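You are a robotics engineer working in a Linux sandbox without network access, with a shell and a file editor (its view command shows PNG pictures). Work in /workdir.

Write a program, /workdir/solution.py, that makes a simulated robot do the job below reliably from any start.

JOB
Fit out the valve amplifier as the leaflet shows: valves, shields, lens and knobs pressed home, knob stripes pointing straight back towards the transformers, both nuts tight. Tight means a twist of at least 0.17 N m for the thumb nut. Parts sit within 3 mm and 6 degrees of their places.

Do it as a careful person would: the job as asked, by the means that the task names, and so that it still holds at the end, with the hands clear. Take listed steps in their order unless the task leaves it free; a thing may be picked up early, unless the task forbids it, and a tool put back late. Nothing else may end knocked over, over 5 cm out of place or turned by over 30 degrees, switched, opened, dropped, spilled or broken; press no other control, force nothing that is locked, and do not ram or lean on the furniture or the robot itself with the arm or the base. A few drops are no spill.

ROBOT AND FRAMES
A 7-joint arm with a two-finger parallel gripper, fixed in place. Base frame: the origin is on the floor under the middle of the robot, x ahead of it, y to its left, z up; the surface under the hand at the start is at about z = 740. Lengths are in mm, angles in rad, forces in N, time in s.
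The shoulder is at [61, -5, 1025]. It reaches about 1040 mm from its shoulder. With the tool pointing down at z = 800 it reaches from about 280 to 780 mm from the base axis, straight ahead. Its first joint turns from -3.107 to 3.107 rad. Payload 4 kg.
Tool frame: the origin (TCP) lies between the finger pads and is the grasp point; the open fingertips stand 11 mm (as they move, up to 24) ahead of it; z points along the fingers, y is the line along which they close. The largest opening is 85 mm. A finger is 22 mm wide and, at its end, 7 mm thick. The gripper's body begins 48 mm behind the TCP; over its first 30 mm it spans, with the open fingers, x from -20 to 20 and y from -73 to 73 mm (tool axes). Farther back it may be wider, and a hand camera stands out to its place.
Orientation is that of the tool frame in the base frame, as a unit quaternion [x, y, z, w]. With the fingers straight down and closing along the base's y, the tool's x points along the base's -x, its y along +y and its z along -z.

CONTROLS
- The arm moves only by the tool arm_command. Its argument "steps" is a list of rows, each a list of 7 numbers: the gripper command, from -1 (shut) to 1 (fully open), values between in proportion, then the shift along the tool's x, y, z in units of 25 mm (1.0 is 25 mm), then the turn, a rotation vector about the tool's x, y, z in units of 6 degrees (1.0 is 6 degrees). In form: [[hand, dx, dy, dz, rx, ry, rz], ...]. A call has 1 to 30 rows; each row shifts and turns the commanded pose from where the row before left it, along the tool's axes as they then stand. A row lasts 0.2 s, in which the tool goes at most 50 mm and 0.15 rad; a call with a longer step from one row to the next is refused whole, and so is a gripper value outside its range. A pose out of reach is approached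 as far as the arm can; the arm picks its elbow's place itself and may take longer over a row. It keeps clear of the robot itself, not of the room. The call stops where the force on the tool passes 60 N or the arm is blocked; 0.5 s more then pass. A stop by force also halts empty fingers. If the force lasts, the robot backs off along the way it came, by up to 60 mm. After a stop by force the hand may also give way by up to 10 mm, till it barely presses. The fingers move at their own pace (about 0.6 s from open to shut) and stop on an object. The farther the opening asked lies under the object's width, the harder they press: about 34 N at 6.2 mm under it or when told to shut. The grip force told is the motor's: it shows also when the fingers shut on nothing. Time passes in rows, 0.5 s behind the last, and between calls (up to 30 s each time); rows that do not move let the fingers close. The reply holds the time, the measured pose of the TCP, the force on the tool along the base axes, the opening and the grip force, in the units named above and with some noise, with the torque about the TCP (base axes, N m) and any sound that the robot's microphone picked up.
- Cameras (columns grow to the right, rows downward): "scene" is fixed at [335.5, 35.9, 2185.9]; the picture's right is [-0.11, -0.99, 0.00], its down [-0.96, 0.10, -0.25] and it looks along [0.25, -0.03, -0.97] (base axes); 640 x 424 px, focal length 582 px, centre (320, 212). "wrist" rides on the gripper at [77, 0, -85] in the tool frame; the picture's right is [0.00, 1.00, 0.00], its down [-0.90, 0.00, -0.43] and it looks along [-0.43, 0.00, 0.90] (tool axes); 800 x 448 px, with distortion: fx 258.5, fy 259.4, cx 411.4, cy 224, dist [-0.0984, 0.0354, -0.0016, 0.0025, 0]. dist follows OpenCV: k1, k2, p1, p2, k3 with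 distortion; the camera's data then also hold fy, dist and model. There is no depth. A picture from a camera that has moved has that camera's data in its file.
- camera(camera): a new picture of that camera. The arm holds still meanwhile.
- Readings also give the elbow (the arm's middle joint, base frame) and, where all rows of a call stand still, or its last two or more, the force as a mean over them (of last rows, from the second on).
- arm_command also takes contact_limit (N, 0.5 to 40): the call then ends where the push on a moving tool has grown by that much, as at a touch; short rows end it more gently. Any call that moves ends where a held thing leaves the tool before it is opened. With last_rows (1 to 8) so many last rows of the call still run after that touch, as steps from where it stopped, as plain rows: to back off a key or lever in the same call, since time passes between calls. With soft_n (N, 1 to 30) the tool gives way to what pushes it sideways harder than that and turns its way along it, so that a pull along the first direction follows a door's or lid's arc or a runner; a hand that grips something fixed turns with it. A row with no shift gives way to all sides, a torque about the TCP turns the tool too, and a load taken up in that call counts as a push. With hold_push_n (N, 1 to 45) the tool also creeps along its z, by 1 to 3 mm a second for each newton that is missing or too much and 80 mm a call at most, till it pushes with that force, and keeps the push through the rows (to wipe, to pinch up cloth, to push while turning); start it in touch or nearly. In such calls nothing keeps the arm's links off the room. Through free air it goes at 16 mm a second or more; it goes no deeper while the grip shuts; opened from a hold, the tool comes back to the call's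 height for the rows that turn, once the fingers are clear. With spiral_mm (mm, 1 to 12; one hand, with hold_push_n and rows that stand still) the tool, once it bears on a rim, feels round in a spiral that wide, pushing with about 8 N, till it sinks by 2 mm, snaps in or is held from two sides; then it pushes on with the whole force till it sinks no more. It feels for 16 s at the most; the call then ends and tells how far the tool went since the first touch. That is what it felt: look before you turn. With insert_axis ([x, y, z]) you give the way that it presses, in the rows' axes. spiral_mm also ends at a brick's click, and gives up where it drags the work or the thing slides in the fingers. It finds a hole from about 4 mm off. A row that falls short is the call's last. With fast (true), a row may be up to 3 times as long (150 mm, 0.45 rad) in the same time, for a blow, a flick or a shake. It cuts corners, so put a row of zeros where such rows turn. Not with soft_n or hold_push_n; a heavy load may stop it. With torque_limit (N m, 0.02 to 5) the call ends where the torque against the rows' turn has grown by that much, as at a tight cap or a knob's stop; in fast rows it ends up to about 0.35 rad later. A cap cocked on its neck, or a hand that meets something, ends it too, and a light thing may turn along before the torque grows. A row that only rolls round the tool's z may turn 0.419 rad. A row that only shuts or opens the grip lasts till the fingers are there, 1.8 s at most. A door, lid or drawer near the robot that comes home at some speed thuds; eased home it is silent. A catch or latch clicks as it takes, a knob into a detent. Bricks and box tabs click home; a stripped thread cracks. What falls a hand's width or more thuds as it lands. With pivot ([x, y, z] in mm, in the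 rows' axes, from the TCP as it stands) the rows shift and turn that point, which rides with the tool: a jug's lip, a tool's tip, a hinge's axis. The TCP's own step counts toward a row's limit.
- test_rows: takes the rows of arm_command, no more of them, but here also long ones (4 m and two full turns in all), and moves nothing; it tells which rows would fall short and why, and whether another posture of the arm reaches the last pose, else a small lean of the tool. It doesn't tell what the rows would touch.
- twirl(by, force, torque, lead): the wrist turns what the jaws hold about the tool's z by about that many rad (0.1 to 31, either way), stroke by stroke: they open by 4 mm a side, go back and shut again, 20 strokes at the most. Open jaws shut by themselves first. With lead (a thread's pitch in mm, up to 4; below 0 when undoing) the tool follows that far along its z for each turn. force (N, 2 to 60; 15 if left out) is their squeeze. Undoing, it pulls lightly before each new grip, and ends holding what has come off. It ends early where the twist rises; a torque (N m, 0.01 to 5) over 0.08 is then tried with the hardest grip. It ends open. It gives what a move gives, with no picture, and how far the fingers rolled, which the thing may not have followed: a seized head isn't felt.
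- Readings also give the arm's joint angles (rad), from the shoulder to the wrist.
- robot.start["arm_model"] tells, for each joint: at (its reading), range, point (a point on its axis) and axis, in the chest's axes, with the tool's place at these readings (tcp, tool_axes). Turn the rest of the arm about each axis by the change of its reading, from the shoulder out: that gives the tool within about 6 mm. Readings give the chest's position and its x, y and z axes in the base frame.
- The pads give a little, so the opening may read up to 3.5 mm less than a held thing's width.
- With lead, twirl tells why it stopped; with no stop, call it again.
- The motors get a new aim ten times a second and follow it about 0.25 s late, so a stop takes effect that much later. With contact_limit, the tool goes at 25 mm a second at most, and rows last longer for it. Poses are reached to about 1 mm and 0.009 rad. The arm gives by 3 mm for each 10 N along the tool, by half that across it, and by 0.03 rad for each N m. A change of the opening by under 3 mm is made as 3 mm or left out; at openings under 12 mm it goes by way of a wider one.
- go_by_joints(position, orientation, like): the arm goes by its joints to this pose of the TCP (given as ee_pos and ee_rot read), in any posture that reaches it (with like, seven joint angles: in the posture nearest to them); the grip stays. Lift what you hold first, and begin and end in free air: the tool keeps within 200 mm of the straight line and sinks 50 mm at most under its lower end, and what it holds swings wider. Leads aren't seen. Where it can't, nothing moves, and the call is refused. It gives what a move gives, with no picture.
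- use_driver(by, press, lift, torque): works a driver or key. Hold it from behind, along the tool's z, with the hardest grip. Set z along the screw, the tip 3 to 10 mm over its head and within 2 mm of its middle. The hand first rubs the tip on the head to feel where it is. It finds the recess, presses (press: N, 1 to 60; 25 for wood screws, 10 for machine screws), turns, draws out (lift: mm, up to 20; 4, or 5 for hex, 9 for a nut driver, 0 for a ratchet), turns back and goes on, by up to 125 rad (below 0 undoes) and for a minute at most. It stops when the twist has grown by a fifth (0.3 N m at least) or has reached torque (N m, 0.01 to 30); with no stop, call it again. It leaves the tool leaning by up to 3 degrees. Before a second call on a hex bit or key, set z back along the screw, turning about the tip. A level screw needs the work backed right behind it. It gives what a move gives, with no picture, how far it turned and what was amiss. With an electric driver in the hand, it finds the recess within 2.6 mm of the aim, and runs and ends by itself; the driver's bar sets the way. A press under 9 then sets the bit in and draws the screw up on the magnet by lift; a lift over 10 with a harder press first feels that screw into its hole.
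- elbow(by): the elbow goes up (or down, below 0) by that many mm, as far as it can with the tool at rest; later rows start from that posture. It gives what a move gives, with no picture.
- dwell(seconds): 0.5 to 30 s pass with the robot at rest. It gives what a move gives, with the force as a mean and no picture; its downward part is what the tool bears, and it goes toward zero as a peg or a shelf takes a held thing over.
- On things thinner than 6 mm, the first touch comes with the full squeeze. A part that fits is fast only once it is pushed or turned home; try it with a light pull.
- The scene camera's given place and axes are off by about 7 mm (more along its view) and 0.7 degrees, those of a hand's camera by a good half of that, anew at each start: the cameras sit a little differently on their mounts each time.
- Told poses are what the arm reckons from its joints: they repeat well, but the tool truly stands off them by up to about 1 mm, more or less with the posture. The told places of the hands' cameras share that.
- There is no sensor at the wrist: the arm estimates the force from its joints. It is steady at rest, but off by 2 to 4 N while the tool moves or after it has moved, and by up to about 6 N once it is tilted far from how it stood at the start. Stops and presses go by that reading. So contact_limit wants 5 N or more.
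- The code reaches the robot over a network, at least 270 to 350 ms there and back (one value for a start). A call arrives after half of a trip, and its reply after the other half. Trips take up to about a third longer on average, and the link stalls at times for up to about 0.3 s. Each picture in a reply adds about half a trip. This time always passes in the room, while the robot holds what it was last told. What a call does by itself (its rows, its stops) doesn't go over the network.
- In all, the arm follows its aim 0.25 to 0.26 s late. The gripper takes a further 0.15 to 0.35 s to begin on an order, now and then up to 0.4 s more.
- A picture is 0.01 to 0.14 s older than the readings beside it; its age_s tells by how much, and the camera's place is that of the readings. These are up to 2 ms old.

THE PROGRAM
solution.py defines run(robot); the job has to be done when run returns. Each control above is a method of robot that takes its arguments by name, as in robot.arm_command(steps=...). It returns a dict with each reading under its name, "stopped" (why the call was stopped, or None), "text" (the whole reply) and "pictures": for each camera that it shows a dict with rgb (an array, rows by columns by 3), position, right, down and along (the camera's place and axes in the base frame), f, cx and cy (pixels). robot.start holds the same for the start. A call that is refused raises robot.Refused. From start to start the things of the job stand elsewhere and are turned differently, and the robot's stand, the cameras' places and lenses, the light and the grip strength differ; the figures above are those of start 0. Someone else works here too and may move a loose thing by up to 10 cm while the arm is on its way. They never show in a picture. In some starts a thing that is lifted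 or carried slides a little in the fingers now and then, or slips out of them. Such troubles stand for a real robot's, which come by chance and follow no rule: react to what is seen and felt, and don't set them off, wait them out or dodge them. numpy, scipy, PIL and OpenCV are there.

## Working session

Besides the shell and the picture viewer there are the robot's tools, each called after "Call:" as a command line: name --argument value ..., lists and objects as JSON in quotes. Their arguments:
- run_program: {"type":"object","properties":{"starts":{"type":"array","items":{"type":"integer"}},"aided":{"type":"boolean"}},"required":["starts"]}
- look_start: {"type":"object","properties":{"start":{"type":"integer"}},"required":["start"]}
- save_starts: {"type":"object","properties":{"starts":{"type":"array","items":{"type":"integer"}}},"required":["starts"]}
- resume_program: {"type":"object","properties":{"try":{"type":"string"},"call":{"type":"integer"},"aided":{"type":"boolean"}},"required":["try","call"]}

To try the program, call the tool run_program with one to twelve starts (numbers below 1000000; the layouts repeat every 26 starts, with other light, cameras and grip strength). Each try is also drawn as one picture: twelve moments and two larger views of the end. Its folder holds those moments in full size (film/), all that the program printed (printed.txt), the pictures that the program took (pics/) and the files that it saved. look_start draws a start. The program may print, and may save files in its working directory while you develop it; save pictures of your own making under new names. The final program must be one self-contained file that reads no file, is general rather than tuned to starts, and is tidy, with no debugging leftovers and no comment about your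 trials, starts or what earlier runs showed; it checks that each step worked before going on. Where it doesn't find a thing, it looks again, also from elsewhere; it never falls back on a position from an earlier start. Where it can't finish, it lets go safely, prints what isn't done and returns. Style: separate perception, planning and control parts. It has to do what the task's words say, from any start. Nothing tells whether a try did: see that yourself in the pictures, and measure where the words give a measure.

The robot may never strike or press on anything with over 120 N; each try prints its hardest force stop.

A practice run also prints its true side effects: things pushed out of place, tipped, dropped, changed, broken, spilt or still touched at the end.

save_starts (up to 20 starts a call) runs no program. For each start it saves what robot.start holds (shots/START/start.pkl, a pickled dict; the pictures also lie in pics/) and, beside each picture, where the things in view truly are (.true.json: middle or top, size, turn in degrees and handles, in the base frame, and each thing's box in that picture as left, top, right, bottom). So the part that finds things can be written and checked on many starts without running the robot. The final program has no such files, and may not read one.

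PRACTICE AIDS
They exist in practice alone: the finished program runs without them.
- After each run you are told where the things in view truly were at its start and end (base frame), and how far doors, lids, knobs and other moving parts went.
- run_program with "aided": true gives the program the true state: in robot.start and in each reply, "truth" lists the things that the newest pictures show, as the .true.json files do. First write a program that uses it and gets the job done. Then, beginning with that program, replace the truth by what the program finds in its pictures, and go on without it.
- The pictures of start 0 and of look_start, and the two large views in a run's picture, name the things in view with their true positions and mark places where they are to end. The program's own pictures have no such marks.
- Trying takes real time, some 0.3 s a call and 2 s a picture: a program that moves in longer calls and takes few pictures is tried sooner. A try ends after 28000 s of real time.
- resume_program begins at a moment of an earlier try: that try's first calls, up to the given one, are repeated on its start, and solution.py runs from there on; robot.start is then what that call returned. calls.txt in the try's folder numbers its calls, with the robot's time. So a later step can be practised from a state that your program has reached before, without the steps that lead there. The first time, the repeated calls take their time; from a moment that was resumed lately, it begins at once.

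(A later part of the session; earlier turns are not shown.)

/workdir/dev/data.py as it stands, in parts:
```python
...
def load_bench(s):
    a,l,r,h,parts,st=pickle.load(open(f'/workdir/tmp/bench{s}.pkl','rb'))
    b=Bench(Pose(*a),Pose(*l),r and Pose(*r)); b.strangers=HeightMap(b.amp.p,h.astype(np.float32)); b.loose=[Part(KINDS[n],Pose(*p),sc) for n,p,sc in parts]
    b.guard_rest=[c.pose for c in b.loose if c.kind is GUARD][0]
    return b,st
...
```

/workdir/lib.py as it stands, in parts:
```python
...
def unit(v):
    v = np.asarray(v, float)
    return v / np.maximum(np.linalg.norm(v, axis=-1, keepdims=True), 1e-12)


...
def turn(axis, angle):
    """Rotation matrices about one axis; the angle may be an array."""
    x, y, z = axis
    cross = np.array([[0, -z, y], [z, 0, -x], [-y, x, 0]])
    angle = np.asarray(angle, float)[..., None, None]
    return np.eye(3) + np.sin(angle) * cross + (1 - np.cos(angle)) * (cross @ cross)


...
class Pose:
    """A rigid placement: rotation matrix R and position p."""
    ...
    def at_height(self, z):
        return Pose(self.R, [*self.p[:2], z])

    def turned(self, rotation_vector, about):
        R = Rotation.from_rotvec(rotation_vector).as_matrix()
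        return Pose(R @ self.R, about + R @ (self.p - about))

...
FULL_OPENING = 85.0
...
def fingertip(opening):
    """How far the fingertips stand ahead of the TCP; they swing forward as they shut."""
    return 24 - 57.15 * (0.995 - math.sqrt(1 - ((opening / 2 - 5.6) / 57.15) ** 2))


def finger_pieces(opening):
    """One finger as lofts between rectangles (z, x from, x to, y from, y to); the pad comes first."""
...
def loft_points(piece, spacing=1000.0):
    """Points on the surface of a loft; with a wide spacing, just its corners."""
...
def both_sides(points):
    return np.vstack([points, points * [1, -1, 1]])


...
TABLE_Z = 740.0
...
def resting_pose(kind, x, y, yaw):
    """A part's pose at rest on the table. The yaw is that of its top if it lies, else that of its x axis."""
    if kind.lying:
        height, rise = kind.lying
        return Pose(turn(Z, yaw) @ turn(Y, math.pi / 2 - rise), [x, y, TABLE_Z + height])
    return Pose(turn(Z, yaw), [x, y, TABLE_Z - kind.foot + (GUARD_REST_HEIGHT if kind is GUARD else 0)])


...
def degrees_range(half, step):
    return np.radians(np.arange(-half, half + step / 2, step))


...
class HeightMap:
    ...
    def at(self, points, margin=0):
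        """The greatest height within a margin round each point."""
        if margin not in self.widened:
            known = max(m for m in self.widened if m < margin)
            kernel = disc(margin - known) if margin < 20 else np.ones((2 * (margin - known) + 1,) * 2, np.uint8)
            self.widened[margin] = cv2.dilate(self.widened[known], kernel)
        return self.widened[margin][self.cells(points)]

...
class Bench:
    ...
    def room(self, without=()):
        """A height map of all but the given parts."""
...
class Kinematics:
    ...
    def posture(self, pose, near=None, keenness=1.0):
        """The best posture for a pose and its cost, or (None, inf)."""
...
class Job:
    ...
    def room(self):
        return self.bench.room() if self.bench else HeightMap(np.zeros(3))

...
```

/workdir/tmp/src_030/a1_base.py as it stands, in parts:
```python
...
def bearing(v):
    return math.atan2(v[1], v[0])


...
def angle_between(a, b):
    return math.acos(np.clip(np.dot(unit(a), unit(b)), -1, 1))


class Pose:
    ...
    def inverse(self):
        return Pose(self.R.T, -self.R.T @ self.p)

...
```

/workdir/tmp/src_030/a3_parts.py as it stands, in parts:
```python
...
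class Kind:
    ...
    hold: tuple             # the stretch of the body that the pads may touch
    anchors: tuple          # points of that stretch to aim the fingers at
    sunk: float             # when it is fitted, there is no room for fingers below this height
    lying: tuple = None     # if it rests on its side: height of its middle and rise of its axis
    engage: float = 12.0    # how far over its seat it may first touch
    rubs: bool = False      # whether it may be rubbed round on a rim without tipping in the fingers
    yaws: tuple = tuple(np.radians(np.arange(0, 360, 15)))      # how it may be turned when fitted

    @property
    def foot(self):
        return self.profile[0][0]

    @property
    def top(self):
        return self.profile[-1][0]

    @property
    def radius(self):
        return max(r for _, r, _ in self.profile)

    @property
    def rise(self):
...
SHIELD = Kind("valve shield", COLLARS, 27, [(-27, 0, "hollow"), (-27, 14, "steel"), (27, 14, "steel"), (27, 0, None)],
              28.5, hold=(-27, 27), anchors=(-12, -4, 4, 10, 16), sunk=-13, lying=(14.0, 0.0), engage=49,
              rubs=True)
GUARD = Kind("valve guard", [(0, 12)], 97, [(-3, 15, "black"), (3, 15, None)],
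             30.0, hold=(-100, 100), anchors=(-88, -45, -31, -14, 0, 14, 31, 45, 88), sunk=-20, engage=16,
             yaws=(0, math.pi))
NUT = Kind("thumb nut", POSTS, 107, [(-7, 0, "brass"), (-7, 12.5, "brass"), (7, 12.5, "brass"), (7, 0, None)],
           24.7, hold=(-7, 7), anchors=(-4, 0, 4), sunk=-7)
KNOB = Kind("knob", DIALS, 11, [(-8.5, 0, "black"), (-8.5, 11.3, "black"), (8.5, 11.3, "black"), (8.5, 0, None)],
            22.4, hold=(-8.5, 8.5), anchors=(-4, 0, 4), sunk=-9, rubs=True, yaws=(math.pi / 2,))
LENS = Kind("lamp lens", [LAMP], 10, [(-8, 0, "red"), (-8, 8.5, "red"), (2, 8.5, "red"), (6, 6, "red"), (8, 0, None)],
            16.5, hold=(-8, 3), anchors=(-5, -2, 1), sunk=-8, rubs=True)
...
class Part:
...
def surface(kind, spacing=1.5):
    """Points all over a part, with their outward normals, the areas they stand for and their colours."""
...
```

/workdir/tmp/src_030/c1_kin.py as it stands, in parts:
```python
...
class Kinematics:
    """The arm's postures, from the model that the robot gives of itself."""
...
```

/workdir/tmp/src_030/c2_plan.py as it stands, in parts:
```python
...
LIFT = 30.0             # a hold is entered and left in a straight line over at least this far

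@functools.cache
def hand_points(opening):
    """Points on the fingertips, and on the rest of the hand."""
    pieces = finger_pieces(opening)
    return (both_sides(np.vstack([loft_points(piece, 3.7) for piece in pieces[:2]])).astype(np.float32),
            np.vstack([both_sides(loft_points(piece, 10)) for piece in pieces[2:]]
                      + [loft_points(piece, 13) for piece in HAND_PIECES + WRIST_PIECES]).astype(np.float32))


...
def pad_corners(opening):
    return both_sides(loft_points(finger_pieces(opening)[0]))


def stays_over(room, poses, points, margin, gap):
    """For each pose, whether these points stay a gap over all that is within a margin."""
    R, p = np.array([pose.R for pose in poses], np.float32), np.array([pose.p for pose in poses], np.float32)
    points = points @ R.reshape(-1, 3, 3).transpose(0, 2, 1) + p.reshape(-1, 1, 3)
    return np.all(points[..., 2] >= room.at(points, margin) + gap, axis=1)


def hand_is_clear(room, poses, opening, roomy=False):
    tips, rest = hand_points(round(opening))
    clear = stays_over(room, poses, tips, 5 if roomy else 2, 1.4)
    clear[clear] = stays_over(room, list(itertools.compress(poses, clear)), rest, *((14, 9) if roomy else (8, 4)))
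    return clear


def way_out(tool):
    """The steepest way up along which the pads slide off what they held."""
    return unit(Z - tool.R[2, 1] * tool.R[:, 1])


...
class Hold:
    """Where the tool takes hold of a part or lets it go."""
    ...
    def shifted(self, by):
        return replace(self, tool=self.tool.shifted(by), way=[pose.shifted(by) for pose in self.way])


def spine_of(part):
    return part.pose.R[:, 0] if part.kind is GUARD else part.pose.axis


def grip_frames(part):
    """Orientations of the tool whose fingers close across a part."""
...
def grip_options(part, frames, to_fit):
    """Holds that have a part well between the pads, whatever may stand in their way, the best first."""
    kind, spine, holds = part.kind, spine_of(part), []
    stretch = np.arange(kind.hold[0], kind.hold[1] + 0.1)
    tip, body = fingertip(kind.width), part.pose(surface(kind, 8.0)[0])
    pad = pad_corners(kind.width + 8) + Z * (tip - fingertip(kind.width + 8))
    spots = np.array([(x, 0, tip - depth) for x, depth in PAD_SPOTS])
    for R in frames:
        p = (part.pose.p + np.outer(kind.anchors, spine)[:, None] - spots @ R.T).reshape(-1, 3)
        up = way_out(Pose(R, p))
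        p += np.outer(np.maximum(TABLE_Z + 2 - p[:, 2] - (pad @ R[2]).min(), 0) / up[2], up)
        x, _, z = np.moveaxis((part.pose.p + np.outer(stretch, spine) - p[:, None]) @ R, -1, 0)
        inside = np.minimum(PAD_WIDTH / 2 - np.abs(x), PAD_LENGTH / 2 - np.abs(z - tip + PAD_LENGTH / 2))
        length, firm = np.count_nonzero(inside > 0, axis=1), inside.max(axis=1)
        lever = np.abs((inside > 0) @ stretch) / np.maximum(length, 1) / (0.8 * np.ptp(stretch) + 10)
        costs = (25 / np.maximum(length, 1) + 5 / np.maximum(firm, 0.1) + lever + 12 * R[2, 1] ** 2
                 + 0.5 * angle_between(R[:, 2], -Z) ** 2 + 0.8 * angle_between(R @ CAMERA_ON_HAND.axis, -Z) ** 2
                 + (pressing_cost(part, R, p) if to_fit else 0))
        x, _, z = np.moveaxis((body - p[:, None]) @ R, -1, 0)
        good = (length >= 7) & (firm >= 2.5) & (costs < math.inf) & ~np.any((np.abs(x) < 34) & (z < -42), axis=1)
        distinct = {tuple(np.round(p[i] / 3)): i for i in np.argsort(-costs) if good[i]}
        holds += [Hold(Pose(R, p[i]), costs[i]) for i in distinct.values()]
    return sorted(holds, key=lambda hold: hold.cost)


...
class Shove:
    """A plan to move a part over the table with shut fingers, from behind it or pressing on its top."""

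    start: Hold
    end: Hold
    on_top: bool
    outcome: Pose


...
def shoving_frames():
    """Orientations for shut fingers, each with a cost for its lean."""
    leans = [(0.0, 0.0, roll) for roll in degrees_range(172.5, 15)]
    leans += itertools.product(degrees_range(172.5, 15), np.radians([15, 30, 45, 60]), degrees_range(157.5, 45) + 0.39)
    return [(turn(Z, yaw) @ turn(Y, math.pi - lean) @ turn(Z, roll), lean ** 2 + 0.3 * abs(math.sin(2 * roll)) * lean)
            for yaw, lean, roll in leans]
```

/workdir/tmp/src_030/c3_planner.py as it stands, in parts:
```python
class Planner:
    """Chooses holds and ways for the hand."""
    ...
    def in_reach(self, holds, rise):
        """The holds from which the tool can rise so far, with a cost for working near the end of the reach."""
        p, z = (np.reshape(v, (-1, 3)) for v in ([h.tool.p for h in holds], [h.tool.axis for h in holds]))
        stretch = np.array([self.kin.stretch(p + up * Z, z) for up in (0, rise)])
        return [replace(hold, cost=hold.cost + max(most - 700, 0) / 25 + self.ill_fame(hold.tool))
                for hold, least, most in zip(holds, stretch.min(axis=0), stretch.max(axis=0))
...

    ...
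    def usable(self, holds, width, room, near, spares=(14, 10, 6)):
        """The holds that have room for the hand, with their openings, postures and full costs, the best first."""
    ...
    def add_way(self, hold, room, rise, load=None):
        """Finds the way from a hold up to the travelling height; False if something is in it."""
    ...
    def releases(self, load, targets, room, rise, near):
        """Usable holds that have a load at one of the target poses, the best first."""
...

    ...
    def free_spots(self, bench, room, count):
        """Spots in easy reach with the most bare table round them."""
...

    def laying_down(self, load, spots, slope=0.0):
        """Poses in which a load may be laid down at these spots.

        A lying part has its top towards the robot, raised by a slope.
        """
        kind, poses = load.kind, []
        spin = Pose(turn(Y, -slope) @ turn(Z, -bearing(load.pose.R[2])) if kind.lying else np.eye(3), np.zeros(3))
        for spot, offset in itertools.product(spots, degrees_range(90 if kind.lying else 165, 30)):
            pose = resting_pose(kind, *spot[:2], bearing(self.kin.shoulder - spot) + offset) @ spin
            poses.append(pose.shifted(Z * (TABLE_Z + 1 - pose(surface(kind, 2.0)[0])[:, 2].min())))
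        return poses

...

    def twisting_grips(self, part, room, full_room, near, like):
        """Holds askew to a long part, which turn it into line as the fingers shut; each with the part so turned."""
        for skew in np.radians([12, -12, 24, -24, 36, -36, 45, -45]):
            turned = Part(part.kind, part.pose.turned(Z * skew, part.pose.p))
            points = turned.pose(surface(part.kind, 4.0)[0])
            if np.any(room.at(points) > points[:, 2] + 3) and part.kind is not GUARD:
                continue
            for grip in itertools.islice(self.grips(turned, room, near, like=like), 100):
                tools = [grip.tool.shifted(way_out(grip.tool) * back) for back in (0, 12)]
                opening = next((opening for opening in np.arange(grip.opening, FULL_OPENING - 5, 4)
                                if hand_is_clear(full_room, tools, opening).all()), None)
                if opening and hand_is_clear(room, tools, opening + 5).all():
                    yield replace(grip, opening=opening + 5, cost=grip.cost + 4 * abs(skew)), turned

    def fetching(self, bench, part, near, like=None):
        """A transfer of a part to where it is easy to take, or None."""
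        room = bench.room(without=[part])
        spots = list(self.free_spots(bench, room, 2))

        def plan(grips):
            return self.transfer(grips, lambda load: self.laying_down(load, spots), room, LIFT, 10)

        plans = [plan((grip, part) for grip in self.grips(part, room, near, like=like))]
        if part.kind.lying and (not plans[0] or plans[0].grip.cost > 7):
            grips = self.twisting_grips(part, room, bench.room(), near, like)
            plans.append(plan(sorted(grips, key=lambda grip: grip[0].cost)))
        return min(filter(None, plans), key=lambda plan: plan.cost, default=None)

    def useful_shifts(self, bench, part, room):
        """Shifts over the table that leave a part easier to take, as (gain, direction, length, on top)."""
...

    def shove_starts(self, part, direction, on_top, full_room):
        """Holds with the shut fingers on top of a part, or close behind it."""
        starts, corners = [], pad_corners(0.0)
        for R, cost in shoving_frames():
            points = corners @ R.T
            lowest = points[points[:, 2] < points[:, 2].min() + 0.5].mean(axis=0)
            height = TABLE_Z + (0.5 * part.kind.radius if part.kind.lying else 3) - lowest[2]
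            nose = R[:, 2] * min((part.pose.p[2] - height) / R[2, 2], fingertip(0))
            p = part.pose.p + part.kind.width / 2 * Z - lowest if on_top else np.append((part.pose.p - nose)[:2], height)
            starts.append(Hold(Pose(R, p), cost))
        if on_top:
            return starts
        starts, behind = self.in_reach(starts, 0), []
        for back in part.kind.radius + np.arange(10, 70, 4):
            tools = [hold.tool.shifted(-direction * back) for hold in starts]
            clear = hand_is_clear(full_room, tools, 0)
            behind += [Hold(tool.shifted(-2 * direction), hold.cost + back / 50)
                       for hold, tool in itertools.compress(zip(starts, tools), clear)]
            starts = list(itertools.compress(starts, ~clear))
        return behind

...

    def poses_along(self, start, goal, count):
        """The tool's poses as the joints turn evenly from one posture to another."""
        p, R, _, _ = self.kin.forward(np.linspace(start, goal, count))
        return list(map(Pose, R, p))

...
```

View /workdir/tmp/v.png

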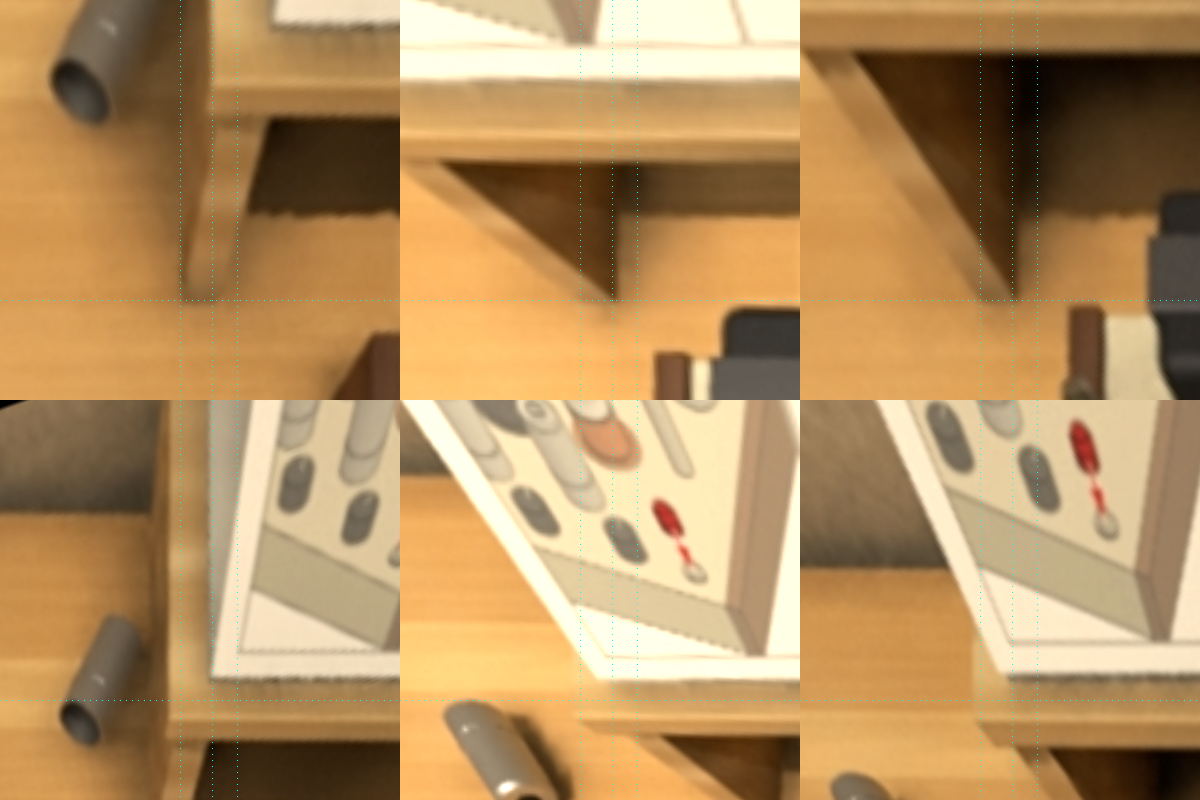

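```bash
cd /workdir; python - <<'E'
p='src/c3_planner.py'; s=open(p).read()
a=s.index('    def twisting_grips'); b=s.index('    def fetching')
s=s[:a]+'''    def gathering_grips(self, part, room, full_room, near, like):
        """Wide holds, askew to a part or off its middle, that bring it into line as the fingers shut.

        Each comes with the part as it then lies.
        """
        sideways = unit(np.cross(Z, spine_of(part) if part.kind.long else part.pose.p - self.kin.shoulder))
        moves = [(skew, 0) for skew in (12, 24, 36, 45)] * part.kind.long
        moves += itertools.product((0, 12, -12) if part.kind.long else (0,), (10, 20))
        for sign, (skew, offset) in itertools.product((1, -1), moves):
            pose = part.pose.turned(Z * math.radians(sign * skew), part.pose.p).shifted(sign * offset * sideways)
            moved, points = Part(part.kind, pose), pose(surface(part.kind, 4.0)[0])
            if np.any(room.at(points) > points[:, 2] + 3):
                continue
            for grip in itertools.islice(self.grips(moved, room, near, like=like), 100):
                tools = [grip.tool.shifted(way_out(grip.tool) * back) for back in (0, 12)]
                opening = next((opening for opening in np.arange(grip.opening, FULL_OPENING - 5, 4)
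                                if hand_is_clear(full_room, tools, opening).all()), None)
                if opening and hand_is_clear(room, tools, opening + 5).all():
                    yield replace(grip, opening=opening + 5, cost=grip.cost + abs(skew) / 14 + offset / 8), moved

'''+s[b:]
s=s.replace('''        if part.kind.lying and (not plans[0] or plans[0].grip.cost > 7):
            grips = self.twisting_grips(''','''        if not plans[0] or plans[0].grip.cost > 7:
            grips = self.gathering_grips(''')
open(p,'w').write(s)
p='src/a3_parts.py'; s=open(p).read()
s=s.replace('''    @property
    def rise(self):''','''    @property
    def long(self):
        return self.hold[1] - self.hold[0] > 20 or bool(self.lying)

    @property
    def rise(self):''')
open(p,'w').write(s)
p='src/c2_plan.py'; s=open(p).read()
s=s.replace('''    kind, spine, holds = part.kind, spine_of(part), []
''','''    kind, spine, holds = part.kind, spine_of(part), []
    middle = part.pose.p + max(TABLE_Z + 6 - part.pose.p[2], 0) * Z      # a thin part on the table is taken by its top
''')
s=s.replace("p = (part.pose.p + np.outer(kind.anchors","p = (middle + np.outer(kind.anchors").replace("np.moveaxis((part.pose.p + np.outer(stretch","np.moveaxis((middle + np.outer(stretch")
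open(p,'w').write(s)
E
dev/build.sh lib.py; cat tmp/p1.py; export OMP_NUM_THREADS=1 OPENBLAS_NUM_THREADS=1; time python tmp/p1.py 16 21
```

```text
import sys,time; sys.path.insert(0,'.')
from dev.data import *
def dry(s,verbose=False):
    b,st=load_bench(s); kin=Kinematics(st); pl=Planner(kin); q=np.array(st['joint angles']); out=[]; t0=time.time(); nr=0
    for kind in LEAFLET_ORDER:
        o=[]
        for place in sorted(kind.places,key=lambda p:-np.linalg.norm(b.amp([*p,0])-kin.shoulder)):
            tag=''; moved=set()
            for attempt in range(8):
                cands=sorted([p for p in b.loose if p.kind is kind],key=lambda p:np.linalg.norm(p.pose.p-kin.shoulder))
                part=cands[0]; done=False
                pr=pl.fitting(b,part,place,q)
                if pr and (pr.cost<8 or part in moved): done=True
                else:
                    pf=None if part in moved else pl.fetching(b,part,q)
                    if pf and pf.grip.cost<10: pr=pf; moved.add(part)
                    else:
                        sh=None if part in moved else pl.shoving(b,part,q)
                        if sh:
                            d=sh.outcome.p-part.pose.p; tag+=f"{'T' if sh.on_top else 'S'}{np.linalg.norm(d):.0f}>"
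                            if verbose: print('shove',kind.name,part.pose.p.round(),d.round(),sh.on_top,sh.start.tool.axis.round(2),round(sh.start.cost,1),round(math.degrees(angle_between(d,spine_of(part)))))
                            part.pose=sh.outcome; continue
                        if pf: pr=pf; moved.add(part)
                        elif pr: done=True
                if not pr: tag+='NONE'+str(cands[0].pose.p.round()[:2]); b.loose.remove(cands[0]); b.fitted[kind,place]=Part(kind,b.seat(kind,place)); break
                g,r,load=pr.grip,pr.release,pr.load; room=b.room(without=[part])
                q1=kin.posture(g.way[-1],g.posture,5.)[0]; q2=kin.posture(r.way[-1],r.posture,5.)[0]
                R1=pl.route(q,q1,room,85,None); R2=pl.route(q1,q2,room,kind.width,load)
                if verbose:
                    t=part.pose.inverse()@g.tool
                    print(kind.name,place,done,part.pose.p.round(),'slant',round(math.degrees(angle_between(t.axis,-Z))),'roll',round(math.degrees(math.asin(g.tool.R[2,1]))),'load',load.pose.p.round(1),'open',g.opening-kind.width,r.opening-kind.width,'rel z',r.tool.axis.round(2),'camz',g.tool.R[2,0].round(2),round(g.cost,1),round(r.cost,1))
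                    if R1 is None: print('  !',q.round(1),q1.round(1))
                    if R2 is None: print('  !!',q1.round(1),q2.round(1))
                q=q2
                tag+=('' if done else 'f' if abs((g.tool@load.pose).axis@part.pose.axis)>.999 else 'w%d_'%round(math.degrees(angle_between((g.tool@load.pose).axis,part.pose.axis))))+(f'{pr.cost:.0f}' if pr.cost>6.5 else '.')+''.join('!' if R is None else '' for R in (R1,R2))
                part.pose=r.tool@load.pose
                if done: b.loose.remove(part); b.fitted[kind,place]=part; break
                tag+='>'
            o.append(tag)
        out.append(kind.name[:2]+' '+' '.join(o))
    print(s,f'{time.time()-t0:.0f}s',' | '.join(out),flush=True)
if __name__=='__main__':
    for s in sys.argv[1:]: dry(int(s.strip('v')),'v' in s)
16 22s ou . 7 | re . | sm f.>. . w36_.>. | va f.>. . . | va NONE[ 695. -688.] | th . . | kn . 7 . f.>. | la .
21 14s ou 8 f.>. | re f.>7 | sm f.>. f.>. . | va . . NONE[973. 241.] | va . | th . . | kn . . . . | la .
real	0m35.653s
user	0m35.164s
sys	0m0.472s
```

```bash
cd /workdir; cat > tmp/h1.py <<'E'
import sys; sys.path.insert(0,'.')
from dev.data import *
def desc(h,part):
    t=h.tool; return f"c{h.cost:.1f} op{h.opening:.0f} head {math.degrees(bearing(t.axis)):.0f} pitch {math.degrees(angle_between(t.axis,-Z)):.0f} line {math.degrees(math.asin(t.R[2,1])):.0f} camup {t.R[2,0]>0} at {(t([0,0,20])-part.pose.p)@spine_of(part):.0f}"
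b,st=load_bench(16); P=Planner(Kinematics(st)); near=np.array(st['joint angles'])
g=[c for c in b.loose if c.kind is GUARD][0]
b.loose=[c for c in b.loose if c.kind in (GUARD,NUT,KNOB,LENS)]
room=b.room(without=[g]); spots=list(P.free_spots(b,room,2)); print(spots)
for h,t in itertools.islice(sorted(P.gathering_grips(g,room,b.room(),near,None),key=lambda x:x[0].cost),6):
    load=Part(GUARD,h.tool.inverse()@t.pose); print(desc(h,t),P.add_way(h,room,LIFT),P.add_way(h,room,LIFT,load),len(P.releases(load,P.laying_down(load,spots),room,LIFT,near)))
b,st=load_bench(21); P=Planner(Kinematics(st)); near=np.array(st['joint angles'])
g=[c for c in b.loose if c.kind is SHIELD and c.pose.p[0]>950][0]; b.loose=[g]
room=b.room(without=[g]); full=b.room()
side=unit(np.cross(Z,g.pose.axis))
for skew in (-12,0,12,24):
  for off in (10,20,25):
    m=Part(SHIELD,g.pose.turned(Z*math.radians(skew),g.pose.p).shifted(side*off))
    opts=P.in_reach(grip_options(m,list(grip_frames(m)),False),LIFT); G=list(P.grips(m,room,near)); ok=[]
    for h in G:
        ops=[o for o in range(36,86,2) if hand_is_clear(full,[h.tool,h.tool.shifted(12*way_out(h.tool))],o).all()]
        if ops: ok.append((desc(h,m),ops[0],ops[-1]))
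    print(skew,off,len(opts),len(G),len(ok),ok[:2])
E
python tmp/h1.py
```

```text
[array([ 396.17, -339.71,  740.  ]), array([ 396.17, -219.71,  740.  ])]
c6.5 op73 head -62 pitch 40 line -14 camup True at 36 True True 0
c6.5 op73 head -62 pitch 40 line -14 camup True at 39 True True 0
c6.7 op77 head -64 pitch 45 line -7 camup True at -7 True True 0
c6.7 op73 head -62 pitch 40 line -14 camup True at 30 True True 0
c6.8 op73 head -62 pitch 40 line -14 camup True at 28 True True 0
c6.9 op45 head -57 pitch 33 line -14 camup True at 80 True True 0
-12 10 0 0 0 []
-12 20 0 0 0 []
-12 25 0 0 0 []
0 10 12 0 0 []
0 20 0 0 0 []
0 25 0 0 0 []
12 10 306 0 0 []
12 20 220 0 0 []
12 25 176 0 0 []
24 10 548 0 0 []
24 20 500 0 0 []
24 25 466 0 0 []
```

```bash
cd /workdir; cat > tmp/h2.py <<'E'
import sys; sys.path.insert(0,'.')
from dev.data import *
def desc(h,part):
    t=h.tool; return f"c{h.cost:.1f} head {math.degrees(bearing(t.axis)):.0f} pitch {math.degrees(angle_between(t.axis,-Z)):.0f} line {math.degrees(math.asin(t.R[2,1])):.0f} camup {t.R[2,0]>0} at {(t([0,0,20])-part.pose.p)@spine_of(part):.0f}"
b,st=load_bench(21); P=Planner(Kinematics(st)); near=np.array(st['joint angles'])
g=[c for c in b.loose if c.kind is SHIELD and c.pose.p[0]>950][0]; b.loose=[g]
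room=b.room(without=[g]); full=b.room()
side=unit(np.cross(Z,g.pose.axis))
for skew,off in ((12,10),(12,20),(12,25),(24,25)):
    m=Part(SHIELD,g.pose.turned(Z*math.radians(skew),g.pose.p).shifted(side*off))
    opts=P.in_reach(grip_options(m,list(grip_frames(m)),False),LIFT); out=[]
    for h in opts:
        tips,rest=hand_points(70); w=h.tool(rest)
        ms=[mm for mm in (0,2,4,6,8,10,14) if (w[:,2]-room.at(w,mm)).min()>4]
        bad=rest[(w[:,2]-room.at(w,8))<4]
        out.append((max(ms,default=-1),-len(bad),desc(h,m),bad.mean(0).round() if len(bad) else None,b.leaflet.inverse()(h.tool(bad.mean(0))).round() if len(bad) else None))
    out.sort(key=lambda o:o[:2]); print(skew,off); [print('  ',*o) for o in out[-3:]]
E
python tmp/h2.py
```

```text
12 10
   -1 -69 c4.7 head -17 pitch 60 line 7 camup True at -15 [  1.  60. -44.] [-223.   18.  -54.]
   -1 -66 c4.5 head -16 pitch 68 line 7 camup True at -14 [  0.  58. -42.] [-224.   16.  -63.]
   -1 -43 c5.8 head -19 pitch 68 line 14 camup True at -11 [ -2.  63. -43.] [-224.   18.  -54.]
12 20
   -1 -34 c5.5 head -16 pitch 68 line 7 camup True at -9 [ -0.  66. -46.] [-227.   21.  -57.]
   -1 -33 c4.6 head -16 pitch 68 line 7 camup True at -11 [ -1.  63. -46.] [-229.   18.  -62.]
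   -1 -29 c4.8 head -16 pitch 68 line 7 camup True at -14 [ -1.  63. -43.] [-230.   18.  -63.]
12 25
   -1 -33 c4.0 head -13 pitch 68 line -0 camup True at -14 [ -5.  58. -50.] [-237.   13.  -74.]
   -1 -16 c4.8 head -16 pitch 68 line 7 camup True at -11 [ -5.  61. -38.] [-234.   27.  -68.]
   -1 -14 c5.0 head -16 pitch 68 line 7 camup True at -14 [ -4.  60. -36.] [-235.   26.  -68.]
24 25
   -1 -55 c5.2 head -9 pitch 61 line 14 camup True at -15 [ -1.  65. -56.] [-223.   22.  -39.]
   -1 -52 c5.9 head -12 pitch 54 line 14 camup True at -16 [ -1.  66. -57.] [-225.   26.  -31.]
   -1 -52 c7.2 head -12 pitch 54 line -14 camup False at -16 [  1. -66. -57.] [-225.   26.  -31.]
```

```bash
cd /workdir; python - <<'E'
p='src/c3_planner.py'; s=open(p).read()
a=s.index('    def shove_starts'); b=s.index('    def poses_along')
s=s[:a]+'''    def holds_on_top(self, part, opening):
        """Holds with the shut fingers, or with one of the open ones, on top of a lying part."""
        pad, holds = loft_points(finger_pieces(opening)[0]), []
        pads = [pad, pad * [1, -1, 1]] if opening else [both_sides(pad)]
        for (R, cost), corners, along in itertools.product(shoving_frames(), pads, (0, -0.4, 0.4)):
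            top = part.pose([0, 0, along * part.kind.top]) + part.kind.width / 2 * Z
            holds.append(Hold(Pose(R, top - lowest_spot(corners @ R.T)), cost + 2 * abs(along)))
        return self.in_reach(holds, LIFT)

    def holds_behind(self, part, direction, full_room):
        """Holds with the shut fingers low over the table, close behind a part."""
        holds, behind = [], []
        for R, cost in shoving_frames():
            height = TABLE_Z + (0.5 * part.kind.radius if part.kind.lying else 3)
            height -= lowest_spot(pad_corners(0.0) @ R.T)[2]
            nose = R[:, 2] * min((part.pose.p[2] - height) / R[2, 2], fingertip(0))
            holds.append(Hold(Pose(R, part.pose.p - nose).at_height(height), cost))
        holds = self.in_reach(holds, 0)
        for back in part.kind.radius + np.arange(10, 70, 4):
            tools = [hold.tool.shifted(-direction * back) for hold in holds]
            clear = hand_is_clear(full_room, tools, 0)
            behind += [Hold(tool.shifted(-2 * direction), hold.cost + back / 50)
                       for hold, tool in itertools.compress(zip(holds, tools), clear)]
            holds = list(itertools.compress(holds, ~clear))
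        return self.in_reach(behind, LIFT)

    def shoving(self, bench, part, near):
        """A shove that leaves a part easier to take, or None."""
        room, full_room = bench.room(without=[part]), bench.room()

        @functools.cache
        def starts_on_top():
            return [hold for opening in (0, 80)
                    for hold in self.usable(self.holds_on_top(part, opening), opening, room, near, (0, 0))[:40]]

        for _, direction, length, on_top in sorted(self.useful_shifts(bench, part, room), key=lambda way: -way[0]):
            starts = (starts_on_top() if on_top else
                      self.usable(self.holds_behind(part, direction, full_room), 0, full_room, near, (0, 0))[:40])
            for start in starts:
                free = stays_over(full_room, [start.tool.shifted(direction * run) for run in range(50)],
                                  hand_points(0)[0], 0, 0)
                run = direction * (1.7 * length + 8 if on_top else length + free.argmin())
                path = [start.tool.shifted(run * share) for share in np.linspace(0, 1, 12)]
                end = Hold(path[-1], 0.0, start.opening, self.kin.posture(path[-1], start.posture)[0])
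                if ((on_top or not free.all()) and end.posture is not None
                        and hand_is_clear(room, path, start.opening).all()
                        and self.add_way(start, full_room, LIFT) and self.add_way(end, room, LIFT)):
                    return Shove(start, end, on_top, part.pose.shifted(direction * length))
        return None

'''+s[b:]
a=s.index('    def laying_down'); b=s.index('    def gathering_grips')
s=s[:a]+'''    def laying_down(self, load, spots, room, slope=0.0):
        """Poses in which a load may be laid down at these spots, with the fingers just clear of the table.

        A lying part has its top towards the robot, raised by a slope.
        """
        kind, poses = load.kind, []
        body, pads = surface(kind, 2.0)[0], load.pose.inverse()(pad_corners(kind.width))
        spin = Pose(turn(Y, -slope) @ turn(Z, -bearing(load.pose.R[2])) if kind.lying else np.eye(3), np.zeros(3))
        for spot, offset in itertools.product(spots, degrees_range(90 if kind.lying else 165, 30)):
            pose = resting_pose(kind, *spot[:2], bearing(self.kin.shoulder - spot) + offset) @ spin
            lowest = pose(body)[:, 2].min()
            gap = np.clip(lowest - pose(pads)[:, 2].min() + 2.5, 1, 10)
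            if room.at(pose(body), 8).max() < TABLE_Z + 1:
                poses.append(pose.shifted(Z * (TABLE_Z + gap - lowest)))
        return poses

    def putting_down(self, bench, load, near):
        """Holds that lay a load on a free spot, as flat as the grip allows."""
        room = bench.room()
        spots = list(self.free_spots(bench, room, 4))
        for slope in np.radians([0, 15, 30, 45, 60]):
            releases = self.releases(load, self.laying_down(load, spots, room, slope), room, LIFT, near)
            yield from itertools.islice((hold for hold in releases if self.add_way(hold, room, LIFT, load)), 3)

'''+s[b:]
s=s.replace("lambda load: self.laying_down(load, spots), room","lambda load: self.laying_down(load, spots, room), room")
open(p,'w').write(s)
p='src/c2_plan.py'; s=open(p).read()
s=s.replace('''@functools.cache
def shoving_frames''','''def lowest_spot(points):
    return points[points[:, 2] < points[:, 2].min() + 0.5].mean(axis=0)


@functools.cache
def shoving_frames''').replace('"""Orientations for shut fingers, each with a cost for its lean."""','"""Orientations of the tool for shoving, each with a cost for its lean."""').replace("with shut fingers, from behind it or pressing on its top","with the fingertips, from behind it or pressing on its top")
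open(p,'w').write(s)
E
dev/build.sh lib.py; export OMP_NUM_THREADS=1 OPENBLAS_NUM_THREADS=1; time python tmp/p1.py 16v 21v | grep -E "^(16|21|shove|valve guard|valve shield|  !)"
```

```text
valve shield (45, -42) False [399. -14. 754.] slant 105 roll 0 load [ 3. -0. 15.] open 14.0 14.0 rel z [ 0.05 -0.25 -0.97] camz 0.26 2.0 0.2
valve shield (45, -42) True [396. 290. 755.] slant 60 roll 0 load [ 3.5  0.  17.1] open 14.0 14.0 rel z [ 0.75  0.43 -0.5 ] camz 0.5 4.2 0.8
valve shield (-15, -42) True [ 461. -226.  754.] slant 52 roll 7 load [10.2 -0.  28.6] open 14.0 14.0 rel z [ 0.79  0.1  -0.61] camz 0.6 4.9 0.9
valve shield (-75, -42) True [739.  25. 754.] slant 67 roll -7 load [ 2.5 -0.  19.5] open 14.0 14.0 rel z [ 0.36 -0.85 -0.38] camz 0.38 4.1 0.9
valve guard (0, 12) False [ 695. -688.  757.] slant 40 roll -14 load [28.7  0.  46.4] open 35.0 14.0 rel z [ 0.14  0.62 -0.77] camz 0.59 7.6 0.6
valve guard (0, 12) True [ 396. -340.  753.] slant 0 roll 0 load [-31.    0.   12.5] open 14.0 14.0 rel z [ 0.  0. -1.] camz 0.0 2.2 0.2
16 22s ou . 7 | re . | sm f.>. . w36_.>. | va f.>. . . | va f8>. | th . . | kn . 7 . f.>. | la .
valve shield (-75, -42) True [534. 191. 754.] slant 67 roll 0 load [-2.1  0.  16.1] open 14.0 14.0 rel z [ 0.46 -0.8  -0.38] camz -0.38 4.3 0.7
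valve shield (45, -42) True [911. 347. 754.] slant 45 roll 0 load [ 0.6  0.  18.2] open 14.0 14.0 rel z [ 0.5   0.5  -0.71] camz 0.71 3.5 0.5
shove valve shield [973. 241. 754.] [-36.  17.   0.] True [ 0.86 -0.11 -0.5 ] 3.9 180
valve shield (-15, -42) False [937. 258. 754.] slant 150 roll -7 load [ 2.1  0.  28.3] open 10.0 14.0 rel z [ 0.54 -0.67 -0.5 ] camz 0.86 5.0 0.3
valve shield (-15, -42) True [445. 311. 755.] slant 30 roll 0 load [ 4.8  0.  25. ] open 14.0 14.0 rel z [ 0.5   0.06 -0.87] camz 0.87 3.9 1.1
valve guard (0, 12) True [ 782. -321.  757.] slant 31 roll -7 load [ 6.5 -0.  19.9] open 14.0 14.0 rel z [ 0.11 -0.5  -0.86] camz 0.5 3.1 0.1
21 15s ou 8 f.>. | re f.>7 | sm f.>. f.>. . | va . . T40>f.>. | va . | th . . | kn . . . . | la .
real	0m36.754s
user	0m36.275s
sys	0m0.460s
```

```bash
cd /workdir && wc -l src/* dev/*
```

```text
    87 src/a1_base.py
    73 src/a2_things.py
   105 src/a3_parts.py
   256 src/b1_view.py
   214 src/b2_parts.py
   217 src/b3_room.py
    88 src/c1_kin.py
   157 src/c2_plan.py
   280 src/c3_planner.py
    69 src/c4_looks.py
   112 src/d_control.py
   403 src/e_job.py
     1 dev/arm7.py
    41 dev/base0.py
     3 dev/brief.sh
     3 dev/build.sh
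    24 dev/cam0.py
    46 dev/data.py
    25 dev/drops.py
    25 dev/e1.py
    21 dev/e10.py
    25 dev/e11.py
     7 dev/e12.py
     8 dev/e13.py
    14 dev/e14.py
    17 dev/e15.py
    22 dev/e2.py
    18 dev/e3.py
    18 dev/e4.py
    20 dev/e5.py
    10 dev/e6.py
    31 dev/e7.py
     9 dev/e8.py
    14 dev/e9.py
     3 dev/exp.sh
    13 dev/half2.py
    41 dev/kin0.py
     8 dev/knobs.py
    23 dev/logs.py
    23 dev/m1.py
    45 dev/m2.py
    18 dev/m3.py
    19 dev/m4.py
    14 dev/mont.py
    22 dev/rec.py
    20 dev/rec2.py
    58 dev/wrap.py
    45 dev/x0.py
    25 dev/x1.py
  2840 total
```

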